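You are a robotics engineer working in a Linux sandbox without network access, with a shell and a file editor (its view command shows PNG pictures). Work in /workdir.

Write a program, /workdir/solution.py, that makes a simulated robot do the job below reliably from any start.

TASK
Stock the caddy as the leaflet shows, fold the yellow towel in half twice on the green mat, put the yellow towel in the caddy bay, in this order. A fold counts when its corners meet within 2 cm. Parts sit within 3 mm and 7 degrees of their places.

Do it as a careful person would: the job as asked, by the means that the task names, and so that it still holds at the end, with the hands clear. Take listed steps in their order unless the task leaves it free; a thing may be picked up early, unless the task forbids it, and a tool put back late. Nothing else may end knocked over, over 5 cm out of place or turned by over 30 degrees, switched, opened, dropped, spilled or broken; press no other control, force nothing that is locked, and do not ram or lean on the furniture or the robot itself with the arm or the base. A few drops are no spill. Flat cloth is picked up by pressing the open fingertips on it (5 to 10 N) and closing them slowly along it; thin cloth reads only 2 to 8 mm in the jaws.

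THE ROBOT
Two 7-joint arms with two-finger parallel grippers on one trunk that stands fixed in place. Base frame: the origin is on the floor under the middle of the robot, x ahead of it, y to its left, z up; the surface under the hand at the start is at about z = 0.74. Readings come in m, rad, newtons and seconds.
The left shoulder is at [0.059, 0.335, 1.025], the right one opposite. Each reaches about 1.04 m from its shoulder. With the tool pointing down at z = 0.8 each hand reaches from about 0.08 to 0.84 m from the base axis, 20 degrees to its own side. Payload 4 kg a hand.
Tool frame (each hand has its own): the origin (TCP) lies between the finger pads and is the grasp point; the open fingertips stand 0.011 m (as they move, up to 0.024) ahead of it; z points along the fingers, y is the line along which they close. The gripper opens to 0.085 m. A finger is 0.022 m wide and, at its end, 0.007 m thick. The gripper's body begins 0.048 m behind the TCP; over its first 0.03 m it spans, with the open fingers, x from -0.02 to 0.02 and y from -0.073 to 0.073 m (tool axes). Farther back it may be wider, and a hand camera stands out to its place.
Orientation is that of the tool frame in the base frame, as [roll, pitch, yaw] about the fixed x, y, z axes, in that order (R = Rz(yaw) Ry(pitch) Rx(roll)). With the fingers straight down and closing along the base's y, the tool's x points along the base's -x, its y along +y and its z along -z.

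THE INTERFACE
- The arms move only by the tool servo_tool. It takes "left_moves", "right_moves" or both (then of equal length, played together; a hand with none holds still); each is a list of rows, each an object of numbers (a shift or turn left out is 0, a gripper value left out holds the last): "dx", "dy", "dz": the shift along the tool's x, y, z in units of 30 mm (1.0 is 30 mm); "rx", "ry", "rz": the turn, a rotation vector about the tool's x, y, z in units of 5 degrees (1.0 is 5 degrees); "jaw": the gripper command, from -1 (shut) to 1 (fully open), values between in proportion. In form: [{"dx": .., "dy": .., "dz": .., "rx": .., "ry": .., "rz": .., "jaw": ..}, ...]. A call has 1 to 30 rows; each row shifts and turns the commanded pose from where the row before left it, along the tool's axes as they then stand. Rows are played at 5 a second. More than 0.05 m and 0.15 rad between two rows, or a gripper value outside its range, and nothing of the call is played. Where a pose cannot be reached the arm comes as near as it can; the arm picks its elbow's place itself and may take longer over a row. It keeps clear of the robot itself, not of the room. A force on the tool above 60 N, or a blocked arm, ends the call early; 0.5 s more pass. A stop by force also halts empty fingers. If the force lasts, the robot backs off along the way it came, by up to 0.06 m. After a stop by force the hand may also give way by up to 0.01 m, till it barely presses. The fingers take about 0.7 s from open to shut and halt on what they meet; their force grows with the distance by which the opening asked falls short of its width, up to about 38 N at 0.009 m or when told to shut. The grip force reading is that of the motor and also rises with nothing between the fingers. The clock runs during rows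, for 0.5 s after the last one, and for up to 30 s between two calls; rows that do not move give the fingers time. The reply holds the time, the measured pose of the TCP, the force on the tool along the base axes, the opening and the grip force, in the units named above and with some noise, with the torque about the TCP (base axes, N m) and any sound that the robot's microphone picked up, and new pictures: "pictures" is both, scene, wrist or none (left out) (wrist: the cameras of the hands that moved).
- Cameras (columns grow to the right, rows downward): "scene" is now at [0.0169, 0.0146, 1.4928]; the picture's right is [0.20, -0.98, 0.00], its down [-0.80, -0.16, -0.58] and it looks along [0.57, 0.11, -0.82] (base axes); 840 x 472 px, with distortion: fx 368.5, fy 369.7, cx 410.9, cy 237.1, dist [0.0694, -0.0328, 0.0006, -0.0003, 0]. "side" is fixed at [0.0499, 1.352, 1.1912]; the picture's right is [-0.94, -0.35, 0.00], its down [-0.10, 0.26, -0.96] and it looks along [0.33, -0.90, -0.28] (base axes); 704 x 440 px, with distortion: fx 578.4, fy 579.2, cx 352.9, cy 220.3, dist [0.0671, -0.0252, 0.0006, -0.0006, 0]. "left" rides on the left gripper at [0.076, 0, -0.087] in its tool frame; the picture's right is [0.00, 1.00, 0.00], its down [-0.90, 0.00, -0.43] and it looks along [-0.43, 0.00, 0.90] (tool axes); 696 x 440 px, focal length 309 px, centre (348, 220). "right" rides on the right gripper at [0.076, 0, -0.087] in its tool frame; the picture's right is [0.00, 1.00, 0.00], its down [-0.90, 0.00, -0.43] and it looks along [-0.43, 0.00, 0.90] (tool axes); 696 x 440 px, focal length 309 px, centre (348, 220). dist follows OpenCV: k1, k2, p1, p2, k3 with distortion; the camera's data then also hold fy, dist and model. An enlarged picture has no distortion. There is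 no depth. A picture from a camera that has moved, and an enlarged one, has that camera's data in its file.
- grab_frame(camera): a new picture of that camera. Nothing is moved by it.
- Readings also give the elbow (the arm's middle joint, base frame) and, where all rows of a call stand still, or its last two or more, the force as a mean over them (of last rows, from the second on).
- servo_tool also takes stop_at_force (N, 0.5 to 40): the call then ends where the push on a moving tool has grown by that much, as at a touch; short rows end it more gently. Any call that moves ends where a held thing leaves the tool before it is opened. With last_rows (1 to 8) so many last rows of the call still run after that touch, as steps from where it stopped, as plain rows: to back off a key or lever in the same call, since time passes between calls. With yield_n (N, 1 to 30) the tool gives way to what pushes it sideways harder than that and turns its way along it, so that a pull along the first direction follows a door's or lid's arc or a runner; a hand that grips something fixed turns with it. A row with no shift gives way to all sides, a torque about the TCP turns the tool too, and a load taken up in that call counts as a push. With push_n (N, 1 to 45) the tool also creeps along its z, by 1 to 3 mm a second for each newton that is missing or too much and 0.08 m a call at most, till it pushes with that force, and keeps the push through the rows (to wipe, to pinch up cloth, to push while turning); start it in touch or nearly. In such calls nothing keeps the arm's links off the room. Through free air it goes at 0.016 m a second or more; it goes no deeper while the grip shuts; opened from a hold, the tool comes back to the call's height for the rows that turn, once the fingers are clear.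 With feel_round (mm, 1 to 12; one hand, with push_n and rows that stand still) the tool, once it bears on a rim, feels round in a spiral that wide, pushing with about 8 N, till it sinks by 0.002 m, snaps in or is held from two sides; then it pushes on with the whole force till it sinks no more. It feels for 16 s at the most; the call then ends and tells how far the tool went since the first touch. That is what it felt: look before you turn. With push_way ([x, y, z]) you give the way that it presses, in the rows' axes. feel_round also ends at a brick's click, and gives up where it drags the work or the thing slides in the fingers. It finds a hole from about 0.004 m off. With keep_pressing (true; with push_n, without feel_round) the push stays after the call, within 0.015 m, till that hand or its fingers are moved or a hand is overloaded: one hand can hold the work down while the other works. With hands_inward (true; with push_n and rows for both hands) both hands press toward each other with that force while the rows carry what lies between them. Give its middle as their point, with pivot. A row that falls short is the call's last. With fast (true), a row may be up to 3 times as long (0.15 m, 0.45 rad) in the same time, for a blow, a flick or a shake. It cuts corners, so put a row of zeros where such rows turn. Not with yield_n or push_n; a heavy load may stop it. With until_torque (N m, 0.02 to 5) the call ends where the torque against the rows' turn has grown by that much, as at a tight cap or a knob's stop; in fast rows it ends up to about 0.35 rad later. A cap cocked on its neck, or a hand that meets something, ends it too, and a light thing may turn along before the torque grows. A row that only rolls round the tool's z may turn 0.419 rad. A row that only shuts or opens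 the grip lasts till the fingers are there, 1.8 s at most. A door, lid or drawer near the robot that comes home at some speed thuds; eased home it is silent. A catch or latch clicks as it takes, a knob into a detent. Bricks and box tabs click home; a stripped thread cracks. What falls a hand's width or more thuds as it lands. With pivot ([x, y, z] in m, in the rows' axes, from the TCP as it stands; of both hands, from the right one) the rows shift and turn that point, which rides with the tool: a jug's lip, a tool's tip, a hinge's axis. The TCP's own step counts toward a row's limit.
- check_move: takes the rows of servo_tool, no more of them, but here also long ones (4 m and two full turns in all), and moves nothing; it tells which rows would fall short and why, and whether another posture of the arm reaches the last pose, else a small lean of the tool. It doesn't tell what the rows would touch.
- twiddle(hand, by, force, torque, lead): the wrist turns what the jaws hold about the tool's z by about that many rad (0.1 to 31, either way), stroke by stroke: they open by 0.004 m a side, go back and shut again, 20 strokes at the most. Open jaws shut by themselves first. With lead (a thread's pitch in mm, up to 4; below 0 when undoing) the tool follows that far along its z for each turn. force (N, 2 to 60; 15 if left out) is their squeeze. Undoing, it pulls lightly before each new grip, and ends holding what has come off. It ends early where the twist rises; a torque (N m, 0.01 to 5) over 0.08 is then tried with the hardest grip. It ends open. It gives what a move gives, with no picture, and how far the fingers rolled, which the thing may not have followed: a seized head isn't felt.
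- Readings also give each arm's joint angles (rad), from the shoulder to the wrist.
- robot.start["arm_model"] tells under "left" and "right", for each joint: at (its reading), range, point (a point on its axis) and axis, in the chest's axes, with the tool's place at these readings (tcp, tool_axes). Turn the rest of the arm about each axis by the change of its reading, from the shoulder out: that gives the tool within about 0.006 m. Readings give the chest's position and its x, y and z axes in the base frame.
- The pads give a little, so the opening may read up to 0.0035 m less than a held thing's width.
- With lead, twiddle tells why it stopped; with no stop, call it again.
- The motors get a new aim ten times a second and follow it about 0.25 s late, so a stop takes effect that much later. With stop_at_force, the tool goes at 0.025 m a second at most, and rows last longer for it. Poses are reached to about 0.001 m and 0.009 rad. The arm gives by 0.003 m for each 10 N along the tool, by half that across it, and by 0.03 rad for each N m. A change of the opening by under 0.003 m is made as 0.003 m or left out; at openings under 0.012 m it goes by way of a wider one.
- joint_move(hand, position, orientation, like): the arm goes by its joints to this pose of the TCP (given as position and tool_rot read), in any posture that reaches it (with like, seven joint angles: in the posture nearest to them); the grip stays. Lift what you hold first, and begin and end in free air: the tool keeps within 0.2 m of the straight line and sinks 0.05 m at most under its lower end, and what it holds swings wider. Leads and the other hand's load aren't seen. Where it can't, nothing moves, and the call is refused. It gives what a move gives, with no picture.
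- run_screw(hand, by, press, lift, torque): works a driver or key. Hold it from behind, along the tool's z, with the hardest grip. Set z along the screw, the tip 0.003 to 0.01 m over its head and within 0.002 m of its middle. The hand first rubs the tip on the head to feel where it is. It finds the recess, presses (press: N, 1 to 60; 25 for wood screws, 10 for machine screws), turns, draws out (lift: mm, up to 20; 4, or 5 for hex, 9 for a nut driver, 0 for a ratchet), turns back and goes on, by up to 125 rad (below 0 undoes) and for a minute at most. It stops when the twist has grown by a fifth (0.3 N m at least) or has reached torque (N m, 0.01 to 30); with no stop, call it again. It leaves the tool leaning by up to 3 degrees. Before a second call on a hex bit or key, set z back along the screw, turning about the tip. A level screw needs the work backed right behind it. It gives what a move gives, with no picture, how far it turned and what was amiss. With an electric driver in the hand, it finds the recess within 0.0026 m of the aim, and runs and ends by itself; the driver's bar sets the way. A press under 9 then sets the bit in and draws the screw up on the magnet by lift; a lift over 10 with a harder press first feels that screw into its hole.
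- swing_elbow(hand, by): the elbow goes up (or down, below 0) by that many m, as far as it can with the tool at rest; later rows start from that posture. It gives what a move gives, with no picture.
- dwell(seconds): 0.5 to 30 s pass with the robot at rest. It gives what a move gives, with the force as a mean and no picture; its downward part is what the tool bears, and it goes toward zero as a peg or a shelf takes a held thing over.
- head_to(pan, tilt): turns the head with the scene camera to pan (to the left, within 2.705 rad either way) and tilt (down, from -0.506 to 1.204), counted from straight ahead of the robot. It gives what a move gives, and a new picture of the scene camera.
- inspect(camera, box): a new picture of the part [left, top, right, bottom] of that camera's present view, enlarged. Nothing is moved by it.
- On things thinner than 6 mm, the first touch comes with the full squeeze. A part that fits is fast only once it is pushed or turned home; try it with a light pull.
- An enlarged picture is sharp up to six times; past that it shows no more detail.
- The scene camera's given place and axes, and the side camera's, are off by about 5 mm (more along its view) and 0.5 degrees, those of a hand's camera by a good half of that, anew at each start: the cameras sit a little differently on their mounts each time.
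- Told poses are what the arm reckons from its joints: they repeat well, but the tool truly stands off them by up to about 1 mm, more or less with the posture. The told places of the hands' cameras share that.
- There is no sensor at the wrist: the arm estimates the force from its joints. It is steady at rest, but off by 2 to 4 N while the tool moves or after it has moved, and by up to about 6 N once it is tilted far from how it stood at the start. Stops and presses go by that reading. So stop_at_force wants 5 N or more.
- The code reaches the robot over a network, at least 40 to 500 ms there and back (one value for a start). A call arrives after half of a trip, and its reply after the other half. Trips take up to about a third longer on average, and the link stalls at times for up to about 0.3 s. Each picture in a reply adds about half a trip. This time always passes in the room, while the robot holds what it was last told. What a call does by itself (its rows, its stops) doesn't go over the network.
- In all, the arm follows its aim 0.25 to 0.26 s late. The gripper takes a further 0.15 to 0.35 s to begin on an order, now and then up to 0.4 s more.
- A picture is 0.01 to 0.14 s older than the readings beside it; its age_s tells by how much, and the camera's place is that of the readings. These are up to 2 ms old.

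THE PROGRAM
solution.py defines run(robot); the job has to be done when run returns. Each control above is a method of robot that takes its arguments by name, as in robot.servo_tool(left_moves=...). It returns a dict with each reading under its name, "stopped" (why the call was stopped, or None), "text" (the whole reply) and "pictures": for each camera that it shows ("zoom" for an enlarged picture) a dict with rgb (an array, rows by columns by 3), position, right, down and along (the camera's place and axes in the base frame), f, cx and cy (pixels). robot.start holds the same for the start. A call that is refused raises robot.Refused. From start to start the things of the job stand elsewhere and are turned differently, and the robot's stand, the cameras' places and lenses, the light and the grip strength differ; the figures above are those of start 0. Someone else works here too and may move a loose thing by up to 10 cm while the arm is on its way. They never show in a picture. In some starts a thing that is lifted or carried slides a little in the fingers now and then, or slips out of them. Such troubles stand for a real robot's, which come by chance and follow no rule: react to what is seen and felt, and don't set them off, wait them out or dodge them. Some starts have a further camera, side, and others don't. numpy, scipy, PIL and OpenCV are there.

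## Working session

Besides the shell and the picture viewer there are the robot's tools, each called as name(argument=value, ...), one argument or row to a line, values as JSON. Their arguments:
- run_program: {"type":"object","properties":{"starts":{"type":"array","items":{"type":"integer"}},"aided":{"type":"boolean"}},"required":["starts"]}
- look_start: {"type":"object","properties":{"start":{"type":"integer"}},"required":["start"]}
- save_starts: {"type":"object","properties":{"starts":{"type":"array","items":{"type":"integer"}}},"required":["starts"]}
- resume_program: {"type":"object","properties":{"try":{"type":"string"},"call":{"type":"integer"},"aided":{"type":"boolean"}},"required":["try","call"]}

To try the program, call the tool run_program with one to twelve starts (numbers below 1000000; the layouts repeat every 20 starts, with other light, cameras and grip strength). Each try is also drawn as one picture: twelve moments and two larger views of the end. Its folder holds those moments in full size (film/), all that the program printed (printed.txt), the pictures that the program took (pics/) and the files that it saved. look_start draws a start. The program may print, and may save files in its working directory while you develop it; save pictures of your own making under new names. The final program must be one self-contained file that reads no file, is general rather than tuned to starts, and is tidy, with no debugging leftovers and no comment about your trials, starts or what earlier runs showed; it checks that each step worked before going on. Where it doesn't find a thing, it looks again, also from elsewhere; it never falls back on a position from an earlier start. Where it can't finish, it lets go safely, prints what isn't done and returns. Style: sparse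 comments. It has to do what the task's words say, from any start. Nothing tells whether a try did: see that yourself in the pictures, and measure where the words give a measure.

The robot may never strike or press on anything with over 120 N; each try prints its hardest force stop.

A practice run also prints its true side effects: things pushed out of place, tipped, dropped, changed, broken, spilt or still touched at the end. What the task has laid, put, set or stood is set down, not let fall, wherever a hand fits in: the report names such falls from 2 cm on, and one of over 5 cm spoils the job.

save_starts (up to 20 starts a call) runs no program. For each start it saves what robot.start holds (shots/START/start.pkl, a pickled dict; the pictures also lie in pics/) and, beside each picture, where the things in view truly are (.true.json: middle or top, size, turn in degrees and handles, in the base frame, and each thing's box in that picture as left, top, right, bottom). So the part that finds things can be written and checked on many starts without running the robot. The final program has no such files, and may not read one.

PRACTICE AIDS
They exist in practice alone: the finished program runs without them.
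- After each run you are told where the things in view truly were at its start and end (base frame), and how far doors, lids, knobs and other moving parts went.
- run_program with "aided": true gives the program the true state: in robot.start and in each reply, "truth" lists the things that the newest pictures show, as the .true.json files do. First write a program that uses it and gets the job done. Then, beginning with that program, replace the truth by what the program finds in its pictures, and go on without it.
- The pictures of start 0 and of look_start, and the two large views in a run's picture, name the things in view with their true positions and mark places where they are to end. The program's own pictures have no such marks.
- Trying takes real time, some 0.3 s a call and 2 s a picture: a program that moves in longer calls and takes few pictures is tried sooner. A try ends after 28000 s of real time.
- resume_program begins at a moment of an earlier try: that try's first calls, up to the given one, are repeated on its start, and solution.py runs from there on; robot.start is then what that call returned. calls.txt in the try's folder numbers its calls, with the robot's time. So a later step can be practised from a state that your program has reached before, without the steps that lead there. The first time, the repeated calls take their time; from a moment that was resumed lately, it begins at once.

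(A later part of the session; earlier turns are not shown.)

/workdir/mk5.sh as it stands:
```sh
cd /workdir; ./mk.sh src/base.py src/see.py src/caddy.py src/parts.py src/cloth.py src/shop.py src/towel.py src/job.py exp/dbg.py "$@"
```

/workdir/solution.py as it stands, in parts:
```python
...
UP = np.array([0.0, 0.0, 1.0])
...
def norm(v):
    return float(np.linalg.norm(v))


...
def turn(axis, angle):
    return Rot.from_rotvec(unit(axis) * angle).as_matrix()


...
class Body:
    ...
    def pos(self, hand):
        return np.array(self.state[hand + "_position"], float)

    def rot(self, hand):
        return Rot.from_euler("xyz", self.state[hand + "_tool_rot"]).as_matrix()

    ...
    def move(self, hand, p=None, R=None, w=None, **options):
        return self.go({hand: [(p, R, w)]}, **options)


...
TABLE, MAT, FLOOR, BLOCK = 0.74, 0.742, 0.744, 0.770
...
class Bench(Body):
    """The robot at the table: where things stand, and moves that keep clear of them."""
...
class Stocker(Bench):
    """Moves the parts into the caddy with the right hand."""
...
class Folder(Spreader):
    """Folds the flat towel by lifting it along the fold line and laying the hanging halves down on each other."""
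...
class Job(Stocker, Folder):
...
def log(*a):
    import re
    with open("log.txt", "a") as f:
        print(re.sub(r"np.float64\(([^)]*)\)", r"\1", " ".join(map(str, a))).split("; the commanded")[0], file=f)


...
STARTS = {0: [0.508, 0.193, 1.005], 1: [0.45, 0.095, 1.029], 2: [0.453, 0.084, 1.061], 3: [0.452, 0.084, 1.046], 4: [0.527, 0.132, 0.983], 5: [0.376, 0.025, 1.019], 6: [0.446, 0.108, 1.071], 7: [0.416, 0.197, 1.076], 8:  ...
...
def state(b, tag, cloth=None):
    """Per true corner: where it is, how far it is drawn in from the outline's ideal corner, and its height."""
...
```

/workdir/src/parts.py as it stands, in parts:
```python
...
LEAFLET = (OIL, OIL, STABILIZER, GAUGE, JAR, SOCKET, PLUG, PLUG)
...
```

```bash
cd /workdir; for d in runs/10[01]_*; do echo $d; cut -c1-260 $d/log.txt; cat $d/printed.txt | tail -5; done
```

```text
runs/100_start102
start 12:41:45 69.0 [array([ 0.117, -0.026, -0.059,  1.611, -0.002,  1.133,  0.009]), array([ 2.515, -0.81 ,  1.389,  1.597,  0.803,  1.686, -0.803])]
left [ 0.115 -0.023 -0.058  1.607 -0.005  1.136  0.016] 70.9
right [ 0.195  0.241 -0.105  1.573  0.033  1.328 -0.014] 77.8
[array([ 0.115, -0.023, -0.058,  1.604, -0.005,  1.14 ,  0.016]), array([ 0.192,  0.248, -0.103,  1.56 ,  0.024,  1.34 , -0.014])]
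[array([ 0.115, -0.023, -0.058,  1.604, -0.005,  1.14 ,  0.016]), array([-0.037,  0.136,  0.058,  1.698, -0.01 ,  1.309,  0.031])]
end 12:41:53 81.3
runs/101_start39
start 12:43:22 76.8 [array([ 0.429,  0.148,  0.447,  1.698, -0.065,  1.309,  0.096]), array([-0.12 ,  0.649,  0.141,  1.292, -0.091,  1.21 ,  0.087])]
loose [('oil ', [563, -293]), ('spar', [361, -281]), ('spar', [361, -329]), ('grea', [657, -276]), ('stab', [429, -419]), ('tire', [361, -377]), ('plug', [294, -368])]
fallen oil bottle [646, -367] 15 0.40 [('mix oil ', [647, -367, 758], 90, 104.0)]
   close [648, -365] 15 0.21 [('mix oil ', [647, -367, 758], 90, 104.0)]
   plan False 15 [([660, -362, 769], -2.88, array([0., 0.])), ([432, -105, 773], -2.88, array([-0., -0.]))]
   fallen shut 0.0357 [-0.6 -0.6  2.1] [0, 0, 1]
   settled 0.0357
      > 171.2 stopped in row 8 (right hand): the force on the tool changed by as much as was asked
   fallen down 0.0357 [ 1.7 -0.6  1.8] [0, 0, 1]
   close [418, -113] 15 0.24 [('mix oil ', [420, -114, 762], 90, 105.0)]
   plan True 0 [([430, -110, 769], -2.88, array([-0.77, -0.21])), ([417, -119, 806], -1.83, array([0.2 , 0.74]))]
   fallen shut 0.0357 [-2.  -4.4 11.5] [2, 1, 3]
   settled 0.0357
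      > 192.1 stopped in row 8 (right hand): the force on the tool changed by as much as was asked
   fallen down 0.0357 [-0.9  1.2  1.6] [0, 1, 1]
   stood [-1, -2] 0.22 []
loose [('oil ', [563, -293]), ('spar', [361, -281]), ('spar', [361, -329]), ('grea', [657, -276]), ('stab', [429, -419]), ('tire', [361, -377]), ('plug', [294, -368]), ('oil ', [418, -110])]
== 0 oil bottle 198.1 [[-150.0, 0.0], [-150.0, 0.0]]
   top oil bottle [418, -111] 0.17
   near [ 417.2 -111.2] 0.24 0.15
   shut 0.0354 [ 0.2 -1.5  0.5] [0, 0, 0]
   up 0.0354
   holes {1: [-0.2, -0.1], 2: [-0.2, 0.2], 3: [-0.2, 0.4]}
   in [0, 0, 0] [-0.9 -1.9  4.4] 0.0354
   stands [1.5 1.8] 0.16
moved True
TRUE mix oil bott 3 [-40, -93] 0.74 0 
TRUE mix oil bott 0 [0, 1] 0.744 0 
TRUE fuel stabili 7 [-112, -228] 0.74 0 
TRUE grease jar 3 [54, -77] 0.74 0 
TRUE plug socket 7 [-249, -177] 0.74 0 
TRUE long spark p 7 [-181, -90] 0.744 0 0.0
TRUE long spark p 7 [-181, -138] 0.744 0 0.0
TRUE tire gauge 7 [-181, -186] 0.744 0 
TRUE leaflet 3 [208, -23] 0.74 0 
TRUE starter pawl 4 [-141, 632] 0.74 0 
end 12:46:30 215.7
```

```bash
cd /workdir && sed -n 1,45p src/parts.py | cut -c1-200; cat > exp/b1.py <<'E'


LIMIT = 760
_in_bay, _posts, _put, _run, _quartered = Folder.lies_in_bay, Bench.posts, Stocker.put, run, Folder.is_quartered


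def lies_in_bay(self, cloth):
    ok = _in_bay(self, cloth)
    log("VERDICT", ok, self.state["clock"])
    return ok and self.state["clock"] > 620


def is_quartered(self, cloth, limit):
    ok = _quartered(self, cloth, limit)
    log("QUARTERED", ok, limit)
    return ok and (limit > 0.018 or self.state["clock"] > 540)


def posts(self):
    keep, self.stocked = self.stocked, list(range(8))
    out = _posts(self)
    self.stocked = keep
    return out


def put(self, i, R):
    if i in DROPS:
        DROPS.remove(i)
        p, S = self.pos("right"), self.rot("right")
        self.move("right", p + 0.005 * UP, turn(S[:, 1], 0.6 * (-1) ** i) @ S, speed=0.05)
        self.move("right", w=0.07)
        self.move("right", p + 0.09 * UP, S)
        self.move("right", w=0.0)
        log("DROPPED", i)
        return False
    return _put(self, i, R)


def run(robot):
    global DROPS
    if norm(np.subtract(STARTS[11], robot.start["left_position"])) < 0.0015:
        DROPS = [i for i, k in enumerate(LEAFLET) if k.foot == TABLE and i > 1]
        Job.put = put
        Job.fold = lambda self: None
    else:
        Job.stock = Job.check_stock = lambda self: None
        Job.posts, Job.lies_in_bay, Job.is_quartered = posts, lies_in_bay, is_quartered
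    _run(robot)
E
./mk5.sh exp/b1.py && python3 tmp/fake4.py 0 5 2>&1 | tail -8; python3 -m pyflakes solution.py 2>/dev/null | head
```

```text
# Colours as log(R/G), log(G/B) and log brightness, each less that of the table's wood, and the spread of the brightness.
BLACK, WHITE, CHROME, STEEL = (-0.14, -0.33, -0.75, 0.35), (-0.19, -0.35, 0.25, 0.3), (0.04, -0.08, -0.45, 0.35), (-0.12, -0.28, 0.1, 0.6)
BLUE, NAVY, YELLOW, RED = (-0.62, -0.9, -0.5, 0.4), (-0.15, -0.55, -0.6, 0.4), (0.02, 1.05, -0.05, 0.4), (0.7, 0.25, -0.75, 0.4)
GREEN, LABEL, HOLLOW = (-0.8, 0.15, -0.42, 0.4), (-0.25, -0.08, -0.2, 0.4), (0.0, -0.1, -1.4, 0.35)
IN_GLARE = {STEEL: (-0.3, -0.4, 0.55, 0.25), HOLLOW: (-0.3, -0.4, -0.6, 0.4)}
ON_SIDE = {NAVY: (-0.52, -0.87, -0.6, 0.45), YELLOW: (-0.05, 0.62, 0.02, 0.4)}


class Kind:
    """A round part: the height of its foot and of the grip, and its profile from the foot up as height, radius (mm) and colour."""

    def __init__(self, name, foot, grip, *profile):
        self.name, self.foot, self.grip, self.profile = name, foot, grip, profile
        self.z, self.r = (np.array([p[k] for p in profile]) / 1000 for k in (0, 1))
        self.colours = [p[2] for p in profile[1:]]
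        self.height, self.radius = self.z.max(), self.r.max()
        self.held = 2 * self.radius_at(grip - 0.003)
        self.freed = max(self.held, 2 * self.r[self.z > grip].max()) + 0.01

    def radius_at(self, z):
        return np.interp(z, self.z, self.r, left=0, right=0)

    def sunk(self):
        """What shows of it when it stands in its hole."""
        rim = max(BLOCK - FLOOR, self.z[0])
        return Kind(self.name, FLOOR, self.grip, (1000 * rim, 1000 * self.radius_at(rim)), *(p for p in self.profile[1:] if p[0] > 1000 * rim))

    def shows(self, points, slope):
        """Which of its points are not hidden by the part itself, seen from x at this slope."""
        s = np.arange(0.001, 0.14, 0.002)
        ray = points[:, None] + s[:, None] * [np.cos(slope), 0, np.sin(slope)]
        return (np.hypot(ray[..., 0], ray[..., 1]) > self.radius_at(ray[..., 2]) - 0.0003).all(1)

    @functools.cache
    def looks(self, slope):
        """Points of the skin with their colours, and of the edges with their normals, as seen from x at this slope."""
        skin, edges = [], []
        for z0, z1, r0, r1, colour in zip(self.z, self.z[1:], self.r, self.r[1:], self.colours):
            if colour:
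                for d in ring(8):
                    facing = unit([d[0] * (z1 - z0), d[1] * (z1 - z0), r0 - r1]) @ [np.cos(slope), 0, np.sin(slope)]
                    skin.append((*d * (r0 + r1) / 2, (z0 + z1) / 2, facing - 0.15, *colour, *(IN_GLARE if slope else ON_SIDE).get(colour, colour)))
            edges += [(0, s * self.radius_at(z), z, 0, s, 0) for z in np.arange(z0 + 0.003, z1, 0.006 / max(np.cos(slope), 0.1)) for s in (-1, 1)]
  survey 5 1
  survey 6 2
  survey 7 0
  survey 8 1
  survey 9 2
  survey 10 2
  survey 12 2
  done 13 13s
```

run_program(
  starts=[11,112,113,114,115,116,117,118,119,120,121,122],
  aided=true,
)

```text
start 11: the program ran to its end; ended at 539 s after 179 calls; force stops 0; side effects: caddy stabilizer on the floor; picture: runs/102_start11/film.png
truly, at the start (base frame, m): mix oil bottle middle [0.43, -0.413, 0.789], turned -91.0 degrees; mix oil bottle middle [0.627, -0.289, 0.789], turned 109.0 degrees; fuel stabilizer bottle middle [0.312, -0.324, 0.796], turned -90.0 degrees; grease jar middle [0.463, -0.35, 0.769], turned -178.0 degrees; plug socket middle [0.561, -0.346, 0.771], turned -46.0 degrees; long spark plug middle [0.36, -0.282, 0.787], turned 0.0 degrees; long spark plug middle [0.36, -0.33, 0.787], turned 0.0 degrees; tire gauge middle [0.36, -0.378, 0.808], turned 0.0 degrees; yellow towel middle [0.484, 0.249, 0.763], its own corners [[0.473, 0.273, 0.743], [0.4, 0.192, 0.754], [0.422, 0.182, 0.775], [0.602, 0.299, 0.743]], 26% lying open; green mat top [0.5, 0.235, 0.742], turned -90.0 degrees; caddy bay top [0.419, -0.11, 0.744], turned -90.0 degrees; leaflet middle [0.799, -0.227, 0.873], turned -92.0 degrees; tractor caddy middle [0.475, -0.11, 0.757], turned -90.0 degrees
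truly, at the end (base frame, m): mix oil bottle middle [0.603, -0.027, 0.793], turned -61.0 degrees; mix oil bottle middle [0.602, -0.086, 0.793], turned 159.0 degrees; fuel stabilizer bottle middle [0.26, -0.232, 0.021], turned -31.0 degrees; grease jar middle [0.463, -0.35, 0.769], turned -178.0 degrees; plug socket middle [0.561, -0.346, 0.771], turned -46.0 degrees; long spark plug middle [0.36, -0.282, 0.787], turned 0.0 degrees; long spark plug middle [0.36, -0.33, 0.787], turned 0.0 degrees; tire gauge middle [0.36, -0.378, 0.808], turned 0.0 degrees; yellow towel middle [0.484, 0.249, 0.763], its own corners [[0.473, 0.273, 0.743], [0.4, 0.192, 0.754], [0.422, 0.182, 0.775], [0.602, 0.299, 0.743]], 26% lying open; green mat top [0.5, 0.235, 0.742], turned -90.0 degrees; caddy bay top [0.419, -0.11, 0.744], turned -90.0 degrees; starter pawl box middle [0.4, 0.6, 0.75], turned 7.0 degrees
Not done: stocking the caddy, folding the towel and putting it in the bay, the last check (the stabilizer bottle could not be stocked).

start 112: the program ran to its end; ended at 845 s after 414 calls; force stops 0; side effects: none; picture: runs/102_start112/film.png
truly, at the start (base frame, m): mix oil bottle middle [0.355, -0.372, 0.789], turned -84.0 degrees; mix oil bottle middle [0.738, -0.331, 0.789], turned 152.0 degrees; fuel stabilizer bottle middle [0.506, -0.375, 0.796], turned -2.0 degrees; grease jar middle [0.436, -0.479, 0.769], turned 3.0 degrees; plug socket middle [0.535, -0.501, 0.771], turned 54.0 degrees; long spark plug middle [0.41, -0.332, 0.787], turned 0.0 degrees; long spark plug middle [0.41, -0.38, 0.787], turned 0.0 degrees; tire gauge middle [0.41, -0.428, 0.808], turned 0.0 degrees; yellow towel middle [0.663, 0.183, 0.761], its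 own corners [[0.639, 0.202, 0.743], [0.62, 0.084, 0.779], [0.623, 0.076, 0.777], [0.774, 0.221, 0.742]], 31% lying open; green mat top [0.55, 0.185, 0.742], turned -90.0 degrees; caddy bay top [0.469, -0.16, 0.744], turned -90.0 degrees; tractor caddy middle [0.525, -0.16, 0.757], turned -90.0 degrees
truly, at the end (base frame, m): mix oil bottle middle [0.355, -0.372, 0.789], turned -84.0 degrees; mix oil bottle middle [0.738, -0.331, 0.789], turned 152.0 degrees; fuel stabilizer bottle middle [0.506, -0.375, 0.796], turned -2.0 degrees; grease jar middle [0.436, -0.479, 0.769], turned 3.0 degrees; plug socket middle [0.535, -0.501, 0.771], turned 54.0 degrees; long spark plug middle [0.41, -0.332, 0.787], turned 0.0 degrees; long spark plug middle [0.41, -0.38, 0.787], turned 0.0 degrees; tire gauge middle [0.41, -0.428, 0.808], turned 0.0 degrees; yellow towel middle [0.524, 0.179, 0.745], its own corners [[0.448, 0.337, 0.748], [0.651, 0.346, 0.743], [0.662, 0.022, 0.743], [0.438, 0.014, 0.745]], 85% lying open; green mat top [0.55, 0.185, 0.742], turned -90.0 degrees; caddy bay top [0.469, -0.16, 0.744], turned -90.0 degrees; tractor caddy middle [0.525, -0.16, 0.757], turned -90.0 degrees
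Done: the caddy is stocked and the folded towel lies in its bay.

start 113: the program ran to its end; ended at 789 s after 348 calls; force stops 0; side effects: none; picture: runs/102_start113/film.png
truly, at the start (base frame, m): mix oil bottle middle [0.686, -0.32, 0.789], turned -102.0 degrees; mix oil bottle middle [0.589, -0.294, 0.789], turned 42.0 degrees; fuel stabilizer bottle middle [0.514, -0.267, 0.796], turned 135.0 degrees; grease jar middle [0.602, -0.408, 0.769], turned -112.0 degrees; plug socket middle [0.793, -0.2, 0.771], turned 53.0 degrees; long spark plug middle [0.46, -0.232, 0.787], turned 0.0 degrees; long spark plug middle [0.46, -0.28, 0.787], turned 0.0 degrees; tire gauge middle [0.46, -0.328, 0.808], turned 0.0 degrees; yellow towel middle [0.616, 0.33, 0.766], its own corners [[0.593, 0.331, 0.743], [0.633, 0.222, 0.764], [0.55, 0.28, 0.761], [0.674, 0.384, 0.744]], 21% lying open; green mat top [0.6, 0.285, 0.742], turned -90.0 degrees; caddy bay top [0.519, -0.06, 0.744], turned -90.0 degrees; tractor caddy middle [0.575, -0.06, 0.757], turned -90.0 degrees
truly, at the end (base frame, m): mix oil bottle middle [0.686, -0.32, 0.789], turned -102.0 degrees; mix oil bottle middle [0.589, -0.294, 0.789], turned 42.0 degrees; fuel stabilizer bottle middle [0.514, -0.267, 0.796], turned 135.0 degrees; grease jar middle [0.602, -0.408, 0.769], turned -112.0 degrees; plug socket middle [0.793, -0.2, 0.771], turned 53.0 degrees; long spark plug middle [0.46, -0.232, 0.787], turned 0.0 degrees; long spark plug middle [0.46, -0.28, 0.787], turned 0.0 degrees; tire gauge middle [0.46, -0.328, 0.808], turned 0.0 degrees; yellow towel middle [0.586, 0.261, 0.744], its own corners [[0.737, 0.107, 0.746], [0.748, 0.401, 0.75], [0.43, 0.407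, 0.743], [0.419, 0.14, 0.753]], 97% lying open; green mat top [0.6, 0.285, 0.742], turned -90.0 degrees; caddy bay top [0.519, -0.063, 0.744], turned -91.0 degrees; tractor caddy middle [0.575, -0.065, 0.757], turned -91.0 degrees
Done: the caddy is stocked and the folded towel lies in its bay.

start 114: the program ran to its end; ended at 835 s after 358 calls; force stops 0; side effects: none; picture: runs/102_start114/film.png
truly, at the start (base frame, m): mix oil bottle middle [0.516, -0.42, 0.789], turned -90.0 degrees; mix oil bottle middle [0.563, -0.358, 0.789], turned -39.0 degrees; fuel stabilizer bottle middle [0.729, -0.431, 0.796], turned 42.0 degrees; grease jar middle [0.54, -0.493, 0.769], turned -131.0 degrees; plug socket middle [0.394, -0.504, 0.771], turned -34.0 degrees; long spark plug middle [0.41, -0.332, 0.787], turned 0.0 degrees; long spark plug middle [0.41, -0.38, 0.787], turned 0.0 degrees; tire gauge middle [0.41, -0.428, 0.808], turned 0.0 degrees; yellow towel middle [0.628, 0.17, 0.759], its own corners [[0.628, 0.18, 0.743], [0.549, 0.112, 0.745], [0.573, 0.077, 0.758], [0.75, 0.207, 0.743]], 30% lying open; green mat top [0.55, 0.185, 0.742], turned -90.0 degrees; caddy bay top [0.469, -0.16, 0.744], turned -90.0 degrees; tractor caddy middle [0.525, -0.16, 0.757], turned -90.0 degrees
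truly, at the end (base frame, m): mix oil bottle middle [0.516, -0.42, 0.789], turned -90.0 degrees; mix oil bottle middle [0.563, -0.358, 0.789], turned -39.0 degrees; fuel stabilizer bottle middle [0.729, -0.431, 0.796], turned 42.0 degrees; grease jar middle [0.54, -0.493, 0.769], turned -131.0 degrees; plug socket middle [0.394, -0.504, 0.771], turned -34.0 degrees; long spark plug middle [0.41, -0.332, 0.787], turned 0.0 degrees; long spark plug middle [0.41, -0.38, 0.787], turned 0.0 degrees; tire gauge middle [0.41, -0.428, 0.808], turned 0.0 degrees; yellow towel middle [0.533, 0.163, 0.744], its own corners [[0.451, 0.314, 0.747], [0.442, 0.023, 0.745], [0.681, 0.012, 0.751], [0.68, 0.304, 0.754]], 87% lying open; green mat top [0.55, 0.185, 0.742], turned -90.0 degrees; caddy bay top [0.469, -0.16, 0.744], turned -90.0 degrees; tractor caddy middle [0.525, -0.16, 0.757], turned -90.0 degrees
Done: the caddy is stocked and the folded towel lies in its bay.

start 115: the program ran to its end; ended at 770 s after 301 calls; force stops 0; side effects: none; picture: runs/102_start115/film.png
truly, at the start (base frame, m): mix oil bottle middle [0.437, -0.303, 0.789], turned -65.0 degrees; mix oil bottle middle [0.398, -0.446, 0.789], turned 15.0 degrees; fuel stabilizer bottle middle [0.622, -0.295, 0.796], turned -179.0 degrees; grease jar middle [0.574, -0.386, 0.769], turned -133.0 degrees; plug socket middle [0.538, -0.326, 0.771], turned -40.0 degrees; long spark plug middle [0.36, -0.282, 0.787], turned 0.0 degrees; long spark plug middle [0.36, -0.33, 0.787], turned 0.0 degrees; tire gauge middle [0.36, -0.378, 0.808], turned 0.0 degrees; yellow towel middle [0.501, 0.191, 0.763], its own corners [[0.481, 0.198, 0.743], [0.456, 0.106, 0.756],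 [0.457, 0.099, 0.753], [0.59, 0.236, 0.743]], 25% lying open; green mat top [0.5, 0.235, 0.742], turned -90.0 degrees; caddy bay top [0.419, -0.11, 0.744], turned -90.0 degrees; tractor caddy middle [0.475, -0.11, 0.757], turned -90.0 degrees
truly, at the end (base frame, m): mix oil bottle middle [0.437, -0.303, 0.789], turned -65.0 degrees; mix oil bottle middle [0.398, -0.446, 0.789], turned 15.0 degrees; fuel stabilizer bottle middle [0.622, -0.295, 0.796], turned -179.0 degrees; grease jar middle [0.574, -0.386, 0.769], turned -133.0 degrees; plug socket middle [0.538, -0.326, 0.771], turned -40.0 degrees; long spark plug middle [0.36, -0.282, 0.787], turned 0.0 degrees; long spark plug middle [0.36, -0.33, 0.787], turned 0.0 degrees; tire gauge middle [0.36, -0.378, 0.808], turned 0.0 degrees; yellow towel middle [0.52, 0.229, 0.744], its own corners [[0.381, 0.4, 0.743], [0.662, 0.375, 0.757], [0.661, 0.081, 0.753], [0.372, 0.072, 0.743]], 95% lying open; green mat top [0.5, 0.235, 0.742], turned -90.0 degrees; caddy bay top [0.419, -0.11, 0.744], turned -90.0 degrees; tractor caddy middle [0.475, -0.11, 0.757], turned -90.0 degrees; leaflet middle [0.837, -0.177, 0.873], turned -91.0 degrees
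Done: the caddy is stocked and the folded towel lies in its bay.

start 116: the program ran to its end; ended at 778 s after 381 calls; force stops 0; side effects: none; picture: runs/102_start116/film.png
truly, at the start (base frame, m): mix oil bottle middle [0.692, -0.267, 0.789], turned -39.0 degrees; mix oil bottle middle [0.678, -0.354, 0.789], turned -73.0 degrees; fuel stabilizer bottle middle [0.403, -0.347, 0.796], turned -140.0 degrees; grease jar middle [0.58, -0.255, 0.769], turned -15.0 degrees; plug socket middle [0.472, -0.401, 0.771], turned -56.0 degrees; long spark plug middle [0.46, -0.232, 0.787], turned 0.0 degrees; long spark plug middle [0.46, -0.28, 0.787], turned 0.0 degrees; tire gauge middle [0.46, -0.328, 0.808], turned 0.0 degrees; yellow towel middle [0.651, 0.288, 0.763], its own corners [[0.626, 0.309, 0.743], [0.627, 0.199, 0.781], [0.591, 0.251, 0.784], [0.719, 0.333, 0.743]], 23% lying open; green mat top [0.6, 0.285, 0.742], turned -90.0 degrees; caddy bay top [0.519, -0.06, 0.744], turned -90.0 degrees; tractor caddy middle [0.575, -0.06, 0.757], turned -90.0 degrees
truly, at the end (base frame, m): mix oil bottle middle [0.692, -0.267, 0.789], turned -39.0 degrees; mix oil bottle middle [0.678, -0.354, 0.789], turned -73.0 degrees; fuel stabilizer bottle middle [0.403, -0.347, 0.796], turned -140.0 degrees; grease jar middle [0.58, -0.255, 0.769], turned -15.0 degrees; plug socket middle [0.472, -0.401, 0.771], turned -56.0 degrees; long spark plug middle [0.46, -0.232, 0.787], turned 0.0 degrees; long spark plug middle [0.46, -0.28, 0.787], turned 0.0 degrees; tire gauge middle [0.46, -0.328, 0.808], turned 0.0 degrees; yellow towel middle [0.651, 0.283, 0.744], its own corners [[0.79, 0.127, 0.76], [0.511, 0.119, 0.743], [0.504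, 0.447, 0.743], [0.784, 0.436, 0.753]], 95% lying open; green mat top [0.6, 0.285, 0.742], turned -90.0 degrees; caddy bay top [0.519, -0.06, 0.744], turned -90.0 degrees; tractor caddy middle [0.575, -0.06, 0.757], turned -90.0 degrees
Done: the caddy is stocked and the folded towel lies in its bay.

start 117: the program ran to its end; ended at 763 s after 341 calls; force stops 0; side effects: none; picture: runs/102_start117/film.png
truly, at the start (base frame, m): mix oil bottle middle [0.797, -0.355, 0.789], turned 62.0 degrees; mix oil bottle middle [0.624, -0.3, 0.789], turned -85.0 degrees; fuel stabilizer bottle middle [0.628, -0.383, 0.796], turned -83.0 degrees; grease jar middle [0.548, -0.376, 0.769], turned -31.0 degrees; plug socket middle [0.709, -0.287, 0.771], turned -30.0 degrees; long spark plug middle [0.46, -0.232, 0.787], turned 0.0 degrees; long spark plug middle [0.46, -0.28, 0.787], turned 0.0 degrees; tire gauge middle [0.46, -0.328, 0.808], turned 0.0 degrees; yellow towel middle [0.627, 0.262, 0.764], its own corners [[0.6, 0.278, 0.743], [0.593, 0.169, 0.782], [0.59, 0.17, 0.774], [0.693, 0.319, 0.743]], 23% lying open; green mat top [0.6, 0.285, 0.742], turned -90.0 degrees; caddy bay top [0.519, -0.06, 0.744], turned -90.0 degrees; tractor caddy middle [0.575, -0.06, 0.757], turned -90.0 degrees
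truly, at the end (base frame, m): mix oil bottle middle [0.797, -0.355, 0.789], turned 62.0 degrees; mix oil bottle middle [0.624, -0.3, 0.789], turned -85.0 degrees; fuel stabilizer bottle middle [0.628, -0.383, 0.796], turned -83.0 degrees; grease jar middle [0.548, -0.376, 0.769], turned -31.0 degrees; plug socket middle [0.709, -0.287, 0.771], turned -30.0 degrees; long spark plug middle [0.46, -0.232, 0.787], turned 0.0 degrees; long spark plug middle [0.46, -0.28, 0.787], turned 0.0 degrees; tire gauge middle [0.46, -0.328, 0.808], turned 0.0 degrees; yellow towel middle [0.621, 0.329, 0.757], its own corners [[0.559, 0.386, 0.745], [0.733, 0.488, 0.758], [0.606, 0.274, 0.764], [0.513, 0.174, 0.754]], 37% lying open; green mat top [0.6, 0.285, 0.742], turned -90.0 degrees; caddy bay top [0.519, -0.06, 0.744], turned -90.0 degrees; tractor caddy middle [0.575, -0.06, 0.757], turned -90.0 degrees
Done: the caddy is stocked and the folded towel lies in its bay.

start 118: the program ran to its end; ended at 774 s after 417 calls; force stops 0; side effects: none; picture: runs/102_start118/film.png
truly, at the start (base frame, m): mix oil bottle middle [0.551, -0.389, 0.789], turned 14.0 degrees; mix oil bottle middle [0.514, -0.462, 0.789], turned -15.0 degrees; fuel stabilizer bottle middle [0.386, -0.495, 0.796], turned 116.0 degrees; grease jar middle [0.3, -0.393, 0.769], turned 119.0 degrees; plug socket middle [0.656, -0.347, 0.771], turned 71.0 degrees; long spark plug middle [0.36, -0.332, 0.787], turned 0.0 degrees; long spark plug middle [0.36, -0.38, 0.787], turned 0.0 degrees; tire gauge middle [0.36, -0.428, 0.808], turned 0.0 degrees; yellow towel middle [0.543, 0.113, 0.766], its own corners [[0.521, 0.128, 0.743], [0.553, 0.017, 0.781], [0.515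, 0.026, 0.76], [0.607, 0.154, 0.743]], 20% lying open; green mat top [0.5, 0.185, 0.742], turned -90.0 degrees; caddy bay top [0.419, -0.16, 0.744], turned -90.0 degrees; leaflet middle [0.821, -0.289, 0.873], turned -83.0 degrees; tractor caddy middle [0.475, -0.16, 0.757], turned -90.0 degrees
truly, at the end (base frame, m): mix oil bottle middle [0.551, -0.389, 0.789], turned 14.0 degrees; mix oil bottle middle [0.514, -0.462, 0.789], turned -15.0 degrees; fuel stabilizer bottle middle [0.386, -0.495, 0.796], turned 116.0 degrees; grease jar middle [0.3, -0.393, 0.769], turned 119.0 degrees; plug socket middle [0.656, -0.347, 0.771], turned 71.0 degrees; long spark plug middle [0.36, -0.332, 0.787], turned 0.0 degrees; long spark plug middle [0.36, -0.38, 0.787], turned 0.0 degrees; tire gauge middle [0.36, -0.428, 0.808], turned 0.0 degrees; yellow towel middle [0.492, 0.18, 0.743], its own corners [[0.329, 0.326, 0.743], [0.326, 0.039, 0.748], [0.65, 0.028, 0.743], [0.657, 0.325, 0.743]], 100% lying open; green mat top [0.5, 0.185, 0.742], turned -90.0 degrees; caddy bay top [0.419, -0.16, 0.744], turned -90.0 degrees; tractor caddy middle [0.475, -0.16, 0.757], turned -90.0 degrees; leaflet middle [0.821, -0.289, 0.873], turned -83.0 degrees
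Done: the caddy is stocked and the folded towel lies in its bay.

start 119: the program ran to its end; ended at 883 s after 428 calls; force stops 0; side effects: none; picture: runs/102_start119/film.png
truly, at the start (base frame, m): mix oil bottle middle [0.561, -0.293, 0.789], turned -77.0 degrees; mix oil bottle middle [0.595, -0.437, 0.789], turned -107.0 degrees; fuel stabilizer bottle middle [0.428, -0.42, 0.796], turned 113.0 degrees; grease jar middle [0.656, -0.277, 0.769], turned 176.0 degrees; plug socket middle [0.292, -0.369, 0.771], turned -80.0 degrees; long spark plug middle [0.36, -0.282, 0.787], turned 0.0 degrees; long spark plug middle [0.36, -0.33, 0.787], turned 0.0 degrees; tire gauge middle [0.36, -0.378, 0.808], turned 0.0 degrees; yellow towel middle [0.521, 0.264, 0.761], its own corners [[0.507, 0.279, 0.743], [0.44, 0.206, 0.752], [0.464, 0.191, 0.782], [0.631, 0.292, 0.743]], 26% lying open; green mat top [0.5, 0.235, 0.742], turned -90.0 degrees; caddy bay top [0.419, -0.11, 0.744], turned -90.0 degrees; tractor caddy middle [0.475, -0.11, 0.757], turned -90.0 degrees; leaflet middle [0.808, -0.224, 0.873], turned -92.0 degrees
truly, at the end (base frame, m): mix oil bottle middle [0.561, -0.293, 0.789], turned -77.0 degrees; mix oil bottle middle [0.595, -0.437, 0.789], turned -107.0 degrees; fuel stabilizer bottle middle [0.428, -0.42, 0.796], turned 113.0 degrees; grease jar middle [0.656, -0.277, 0.769], turned 176.0 degrees; plug socket middle [0.292, -0.369, 0.771], turned -80.0 degrees; long spark plug middle [0.36, -0.282, 0.787], turned 0.0 degrees; long spark plug middle [0.36, -0.33, 0.787], turned 0.0 degrees; tire gauge middle [0.36, -0.378, 0.808], turned 0.0 degrees; yellow towel middle [0.479, 0.23, 0.744], its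 own corners [[0.618, 0.064, 0.743], [0.385, 0.072, 0.749], [0.38, 0.393, 0.75], [0.619, 0.389, 0.743]], 90% lying open; green mat top [0.5, 0.235, 0.742], turned -90.0 degrees; caddy bay top [0.419, -0.11, 0.744], turned -90.0 degrees; tractor caddy middle [0.475, -0.11, 0.757], turned -90.0 degrees; leaflet middle [0.808, -0.224, 0.873], turned -92.0 degrees
Done: the caddy is stocked and the folded towel lies in its bay.

start 120: the program ran to its end; ended at 764 s after 336 calls; force stops 0; side effects: none; picture: runs/102_start120/film.png
truly, at the start (base frame, m): mix oil bottle middle [0.643, -0.261, 0.789], turned -168.0 degrees; mix oil bottle middle [0.756, -0.239, 0.789], turned 22.0 degrees; fuel stabilizer bottle middle [0.402, -0.228, 0.796], turned 96.0 degrees; grease jar middle [0.553, -0.246, 0.769], turned -61.0 degrees; plug socket middle [0.409, -0.165, 0.771], turned -177.0 degrees; long spark plug middle [0.46, -0.182, 0.787], turned 0.0 degrees; long spark plug middle [0.46, -0.23, 0.787], turned 0.0 degrees; tire gauge middle [0.46, -0.278, 0.808], turned 0.0 degrees; yellow towel middle [0.635, 0.331, 0.764], its own corners [[0.618, 0.339, 0.743], [0.616, 0.234, 0.75], [0.602, 0.24, 0.759], [0.692, 0.39, 0.743]], 24% lying open; green mat top [0.6, 0.335, 0.742], turned -90.0 degrees; caddy bay top [0.519, -0.01, 0.744], turned -90.0 degrees; tractor caddy middle [0.575, -0.01, 0.757], turned -90.0 degrees
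truly, at the end (base frame, m): mix oil bottle middle [0.643, -0.261, 0.789], turned -168.0 degrees; mix oil bottle middle [0.756, -0.239, 0.789], turned 22.0 degrees; fuel stabilizer bottle middle [0.402, -0.228, 0.796], turned 96.0 degrees; grease jar middle [0.553, -0.246, 0.769], turned -61.0 degrees; plug socket middle [0.409, -0.165, 0.771], turned -177.0 degrees; long spark plug middle [0.46, -0.182, 0.787], turned 0.0 degrees; long spark plug middle [0.46, -0.23, 0.787], turned 0.0 degrees; tire gauge middle [0.46, -0.278, 0.808], turned 0.0 degrees; yellow towel middle [0.641, 0.331, 0.745], its own corners [[0.797, 0.187, 0.743], [0.814, 0.455, 0.744], [0.49, 0.489, 0.743], [0.475, 0.196, 0.743]], 95% lying open; green mat top [0.6, 0.335, 0.742], turned -90.0 degrees; caddy bay top [0.519, -0.01, 0.744], turned -90.0 degrees; tractor caddy middle [0.575, -0.01, 0.757], turned -90.0 degrees
Done: the caddy is stocked and the folded towel lies in its bay.

start 121: the program ran to its end; ended at 837 s after 370 calls; force stops 0; side effects: none; picture: runs/102_start121/film.png
truly, at the start (base frame, m): mix oil bottle middle [0.461, -0.372, 0.789], turned 104.0 degrees; mix oil bottle middle [0.66, -0.434, 0.789], turned -148.0 degrees; fuel stabilizer bottle middle [0.813, -0.373, 0.796], turned 88.0 degrees; grease jar middle [0.526, -0.448, 0.769], turned 173.0 degrees; plug socket middle [0.464, -0.263, 0.771], turned 51.0 degrees; long spark plug middle [0.51, -0.282, 0.787], turned 0.0 degrees; long spark plug middle [0.51, -0.33, 0.787], turned 0.0 degrees; tire gauge middle [0.51, -0.378, 0.808], turned 0.0 degrees; yellow towel middle [0.638, 0.208, 0.764], its own corners [[0.62, 0.221, 0.743], [0.601, 0.114, 0.764], [0.568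, 0.138, 0.773], [0.711, 0.263, 0.743]], 24% lying open; green mat top [0.65, 0.235, 0.742], turned -90.0 degrees; caddy bay top [0.569, -0.11, 0.744], turned -90.0 degrees; tractor caddy middle [0.625, -0.11, 0.757], turned -90.0 degrees
truly, at the end (base frame, m): mix oil bottle middle [0.461, -0.372, 0.789], turned 104.0 degrees; mix oil bottle middle [0.66, -0.434, 0.789], turned -148.0 degrees; fuel stabilizer bottle middle [0.813, -0.373, 0.796], turned 88.0 degrees; grease jar middle [0.526, -0.448, 0.769], turned 173.0 degrees; plug socket middle [0.464, -0.263, 0.771], turned 51.0 degrees; long spark plug middle [0.51, -0.282, 0.787], turned 0.0 degrees; long spark plug middle [0.51, -0.33, 0.787], turned 0.0 degrees; tire gauge middle [0.51, -0.378, 0.808], turned 0.0 degrees; yellow towel middle [0.59, 0.159, 0.752], its own corners [[0.581, 0.274, 0.743], [0.637, 0.192, 0.743], [0.688, 0.218, 0.743], [0.573, 0.269, 0.753]], 30% lying open; green mat top [0.65, 0.235, 0.742], turned -90.0 degrees; caddy bay top [0.569, -0.11, 0.744], turned -90.0 degrees; tractor caddy middle [0.625, -0.11, 0.757], turned -90.0 degrees
Done: the caddy is stocked and the folded towel lies in its bay.

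start 122: the program ran to its end; ended at 780 s after 338 calls; force stops 0; side effects: none; picture: runs/102_start122/film.png
truly, at the start (base frame, m): mix oil bottle middle [0.653, -0.395, 0.789], turned 4.0 degrees; mix oil bottle middle [0.807, -0.191, 0.789], turned 58.0 degrees; fuel stabilizer bottle middle [0.624, -0.325, 0.796], turned 168.0 degrees; grease jar middle [0.693, -0.293, 0.769], turned 135.0 degrees; plug socket middle [0.507, -0.323, 0.771], turned -20.0 degrees; long spark plug middle [0.46, -0.282, 0.787], turned 0.0 degrees; long spark plug middle [0.46, -0.33, 0.787], turned 0.0 degrees; tire gauge middle [0.46, -0.378, 0.808], turned 0.0 degrees; yellow towel middle [0.576, 0.245, 0.768], its own corners [[0.554, 0.264, 0.743], [0.529, 0.163, 0.757], [0.51, 0.177, 0.762], [0.645, 0.297, 0.743]], 19% lying open; caddy bay top [0.519, -0.11, 0.744], turned -90.0 degrees; tractor caddy middle [0.575, -0.11, 0.757], turned -90.0 degrees
truly, at the end (base frame, m): mix oil bottle middle [0.653, -0.395, 0.789], turned 4.0 degrees; mix oil bottle middle [0.807, -0.191, 0.789], turned 58.0 degrees; fuel stabilizer bottle middle [0.624, -0.325, 0.796], turned 168.0 degrees; grease jar middle [0.693, -0.293, 0.769], turned 135.0 degrees; plug socket middle [0.507, -0.323, 0.771], turned -20.0 degrees; long spark plug middle [0.46, -0.282, 0.787], turned 0.0 degrees; long spark plug middle [0.46, -0.33, 0.787], turned 0.0 degrees; tire gauge middle [0.46, -0.378, 0.808], turned 0.0 degrees; yellow towel middle [0.594, 0.234, 0.744], its own corners [[0.741, 0.385, 0.743], [0.757, 0.091, 0.743], [0.434, 0.088, 0.747], [0.429, 0.375, 0.746]], 99% lying open; green mat top [0.6, 0.235, 0.742], turned -90.0 degrees; caddy bay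 top [0.519, -0.11, 0.744], turned -90.0 degrees; tractor caddy middle [0.575, -0.11, 0.757], turned -90.0 degrees
Done: the caddy is stocked and the folded towel lies in its bay.
```

```bash
cd /workdir; for d in runs/102_*; do echo $d; grep -E "gaps (fold1|both|fold2|in bay)|pinched line|QUARTERED|VERDICT|UNTANGLE|UNFIN|Traceback" $d/log.txt | cut -c1-120; tail -2 $d/printed.txt | cut -c1-200; done
```

```text
runs/102_start11
UNFINISHED the stabilizer bottle could not be stocked
Not done: stocking the caddy, folding the towel and putting it in the bay, the last check (the stabilizer bottle could not be stocked).
runs/102_start112
   pinched line [0.0023, 0.0028]
   gaps fold1 [((1, 0), [-5, 1, 19]), ((2, 3), [1, 3, 9])]
   pinched line [0.0023, 0.0028]
   gaps both [((1, 0), [1, -11, 16]), ((2, 3), [8, 20, 9])]
UNTANGLE left [ 2.121  0.298  2.265  1.703 -0.417  1.255  0.482] 547.0
   pinched line [0.0023, 0.0023]
   gaps fold1 [((1, 0), [-10, 2, 19]), ((2, 3), [3, 6, 0])]
   pinched line [0.0016, 0.0037]
   gaps both [((1, 0), [-9, -15, 19]), ((2, 3), [6, 19, 0])]
Done: the caddy is stocked and the folded towel lies in its bay.
runs/102_start113
   pinched line [0.0025, 0.0022]
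   gaps fold1 [((1, 2), [2, 0, 5]), ((0, 3), [-5, 2, 10])]
   pinched line [0.0029, 0.0025]
   gaps both [((1, 2), [-4, 0, 10]), ((0, 3), [-1, 16, 10])]
   gaps fold2 max 37 xy 34 [[-25, 9, 3], [0, 0, 1], [3, 1, 11], [-28, 15, 19]]
QUARTERED False 0.017
   pinched line [0.0029, 0.0022]
   gaps fold1 [((2, 1), [-9, -6, 11]), ((3, 0), [-5, -3, 9])]
   pinched line [0.0025, 0.0043]
   gaps both [((2, 1), [1, -24, 15]), ((3, 0), [1, 15, 17])]
Done: the caddy is stocked and the folded towel lies in its bay.
runs/102_start114
   pinched line [0.0026, 0.0026]
   gaps fold1 [((3, 0), [-1, 0, 9]), ((2, 1), [-11, 4, 6])]
   pinched line [0.0026, 0.0026]
   gaps fold1 [((3, 0), [-3, 2, 8]), ((2, 1), [-6, 3, 4])]
   pinched line [0.0006, 0.0019]
   gaps both [((3, 0), [-9, -3, 6]), ((2, 1), [2, 30, 3])]
Done: the caddy is stocked and the folded towel lies in its bay.
runs/102_start115
   pinched line [0.0096, 0.0028]
   gaps fold1 [((1, 2), [-24, -6, 8]), ((0, 3), [-5, 15, 3])]
Done: the caddy is stocked and the folded towel lies in its bay.
runs/102_start116
   pinched line [0.0024, 0.0024]
   gaps fold1 [((1, 2), [-1, -1, 14]), ((0, 3), [1, 7, 1])]
   pinched line [0.0024, 0.0072]
   gaps both [((1, 2), [3, -16, 12]), ((0, 3), [7, 25, 1])]
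   pinched line [0.0024, 0.0036]
   gaps both [((1, 2), [13, -21, 10]), ((0, 3), [7, 24, 1])]
   pinched line [0.0032, 0.0028]
   gaps fold1 [((3, 2), [-15, 3, 18]), ((0, 1), [-1, 12, 7])]
Done: the caddy is stocked and the folded towel lies in its bay.
runs/102_start117
   pinched line [0.0023, 0.0021]
   gaps fold1 [((3, 2), [-3, -1, 14]), ((0, 1), [1, 2, 3])]
   pinched line [0.0092, 0.0021]
   gaps both [((3, 2), [6, -18, 14]), ((1, 0), [-10, -20, 2])]
   gaps fold2 [((1, 2), [19, -15, 3]), ((0, 3), [-1, -53, 0])]
QUARTERED False 0.017
   pinched line [0.0023, 0.0023]
   gaps fold1 [((0, 1), [-13, -5, 18]), ((3, 2), [2, -3, 21])]
   pinched line [0.0032, 0.0032]
   gaps both [((0, 1), [-15, -12, 18]), ((3, 2), [3, 11, 19])]
   gaps fold2 max 49 xy 49 [[-17, 12, 1], [0, 0, 3], [30, -2, 1], [13, -11, 21]]
QUARTERED False 0.017
Done: the caddy is stocked and the folded towel lies in its bay.
runs/102_start118
   pinched line [0.0021, 0.0023]
   gaps fold1 [((3, 0), [2, 0, 1]), ((2, 1), [-1, 4, 2])]
   pinched line [0.0023, 0.0021]
   gaps both [((0, 3), [-8, 17, 3]), ((1, 2), [-6, -21, 0])]
   pinched line [0.0021, 0.0021]
   gaps fold1 [((3, 0), [-2, 0, 2]), ((1, 2), [-2, -3, 0])]
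   pinched line [0.0023, 0.0021]
   gaps both [((0, 3), [-3, 18, 0]), ((2, 1), [2, 12, 1])]
   pinched line [0.0023, 0.0023]
   gaps fold1 [((3, 0), [0, -1, 2]), ((2, 1), [1, 2, 1])]
   pinched line [0.0021, 0.0021]
   gaps both [((0, 3), [-4, 17, 0]), ((2, 1), [1, 10, 1])]
Done: the caddy is stocked and the folded towel lies in its bay.
runs/102_start119
   pinched line [0.0021, 0.0021]
   gaps fold1 [((2, 3), [-4, -2, 18]), ((1, 0), [2, -1, 1])]
   pinched line [0.0033, 0.0021]
   gaps both [((2, 3), [0, -17, 20]), ((1, 0), [4, 19, 9])]
   gaps fold2 max 60 xy 57 [[-30, -48, 1], [0, 0, 3], [3, -4, 3], [-17, 7, 20]]
QUARTERED False 0.017
   pinched line [0.0027, 0.0021]
   gaps fold1 [((3, 2), [-1, -2, 2]), ((0, 1), [-2, -2, 1])]
   pinched line [0.0024, 0.0036]
   gaps both [((2, 3), [-17, 31, 1]), ((0, 1), [9, 22, 0])]
   pinched line [0.0024, 0.0021]
   gaps fold1 [((2, 3), [1, 1, 7]), ((1, 0), [1, 2, 2])]
UNTANGLE left [ 2.311  0.386  2.628  1.812 -0.408  1.311  0.555] 562.0
   pinched line [0.0036, 0.0021]
   gaps both [((2, 3), [6, -15, 7]), ((1, 0), [0, 10, 2])]
   gaps fold2 max 26 xy 26 [[-20, 7, 2], [0, 0, 1], [6, 4, 2], [-7, 13, 12]]
QUARTERED False 0.017
   pinched line [0.0024, 0.0024]
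   gaps fold1 [((3, 2), [2, 5, 8]), ((0, 1), [2, 6, 1])]
   pinched line [0.0024, 0.0051]
   gaps both [((3, 2), [11, -16, 11]), ((0, 1), [11, 28, 0])]
Done: the caddy is stocked and the folded towel lies in its bay.
runs/102_start120
   pinched line [0.0027, 0.0023]
   gaps fold1 [((2, 3), [2, -3, 11]), ((1, 0), [2, -1, 1])]
   pinched line [0.0023, 0.0023]
   gaps both [((2, 3), [11, -17, 5]), ((0, 1), [-10, -16, 0])]
Done: the caddy is stocked and the folded towel lies in its bay.
runs/102_start121
   pinched line [0.0024, 0.002]
   gaps fold1 [((1, 2), [39, 4, 7]), ((0, 3), [-12, -1, 19])]
   pinched line [0.0024, 0.0024]
   gaps both [((2, 1), [-39, 9, 1]), ((0, 3), [-6, 28, 19])]
   pinched line [0.002, 0.002]
   gaps fold1 [((2, 3), [-11, -10, 2]), ((0, 1), [-4, 5, 9])]
   pinched line [0.0028, 0.0028]
   gaps both [((2, 3), [-30, 24, 11]), ((0, 1), [14, 44, 10])]
   gaps fold2 [((1, 2), [25, 45, 0]), ((0, 3), [-5, -8, 10])]
QUARTERED False 0.017
Done: the caddy is stocked and the folded towel lies in its bay.
runs/102_start122
   pinched line [0.0024, 0.0024]
   gaps fold1 [((0, 3), [18, -36, 2]), ((1, 2), [1, -22, 0])]
   pinched line [0.0027, 0.0024]
   gaps fold1 [((3, 0), [6, 23, 5]), ((1, 2), [-31, -20, 0])]
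   pinched line [0.0024, 0.0024]
   gaps fold1 [((0, 3), [-2, -10, 15]), ((1, 2), [-1, -6, 4])]
Done: the caddy is stocked and the folded towel lies in its bay.
```

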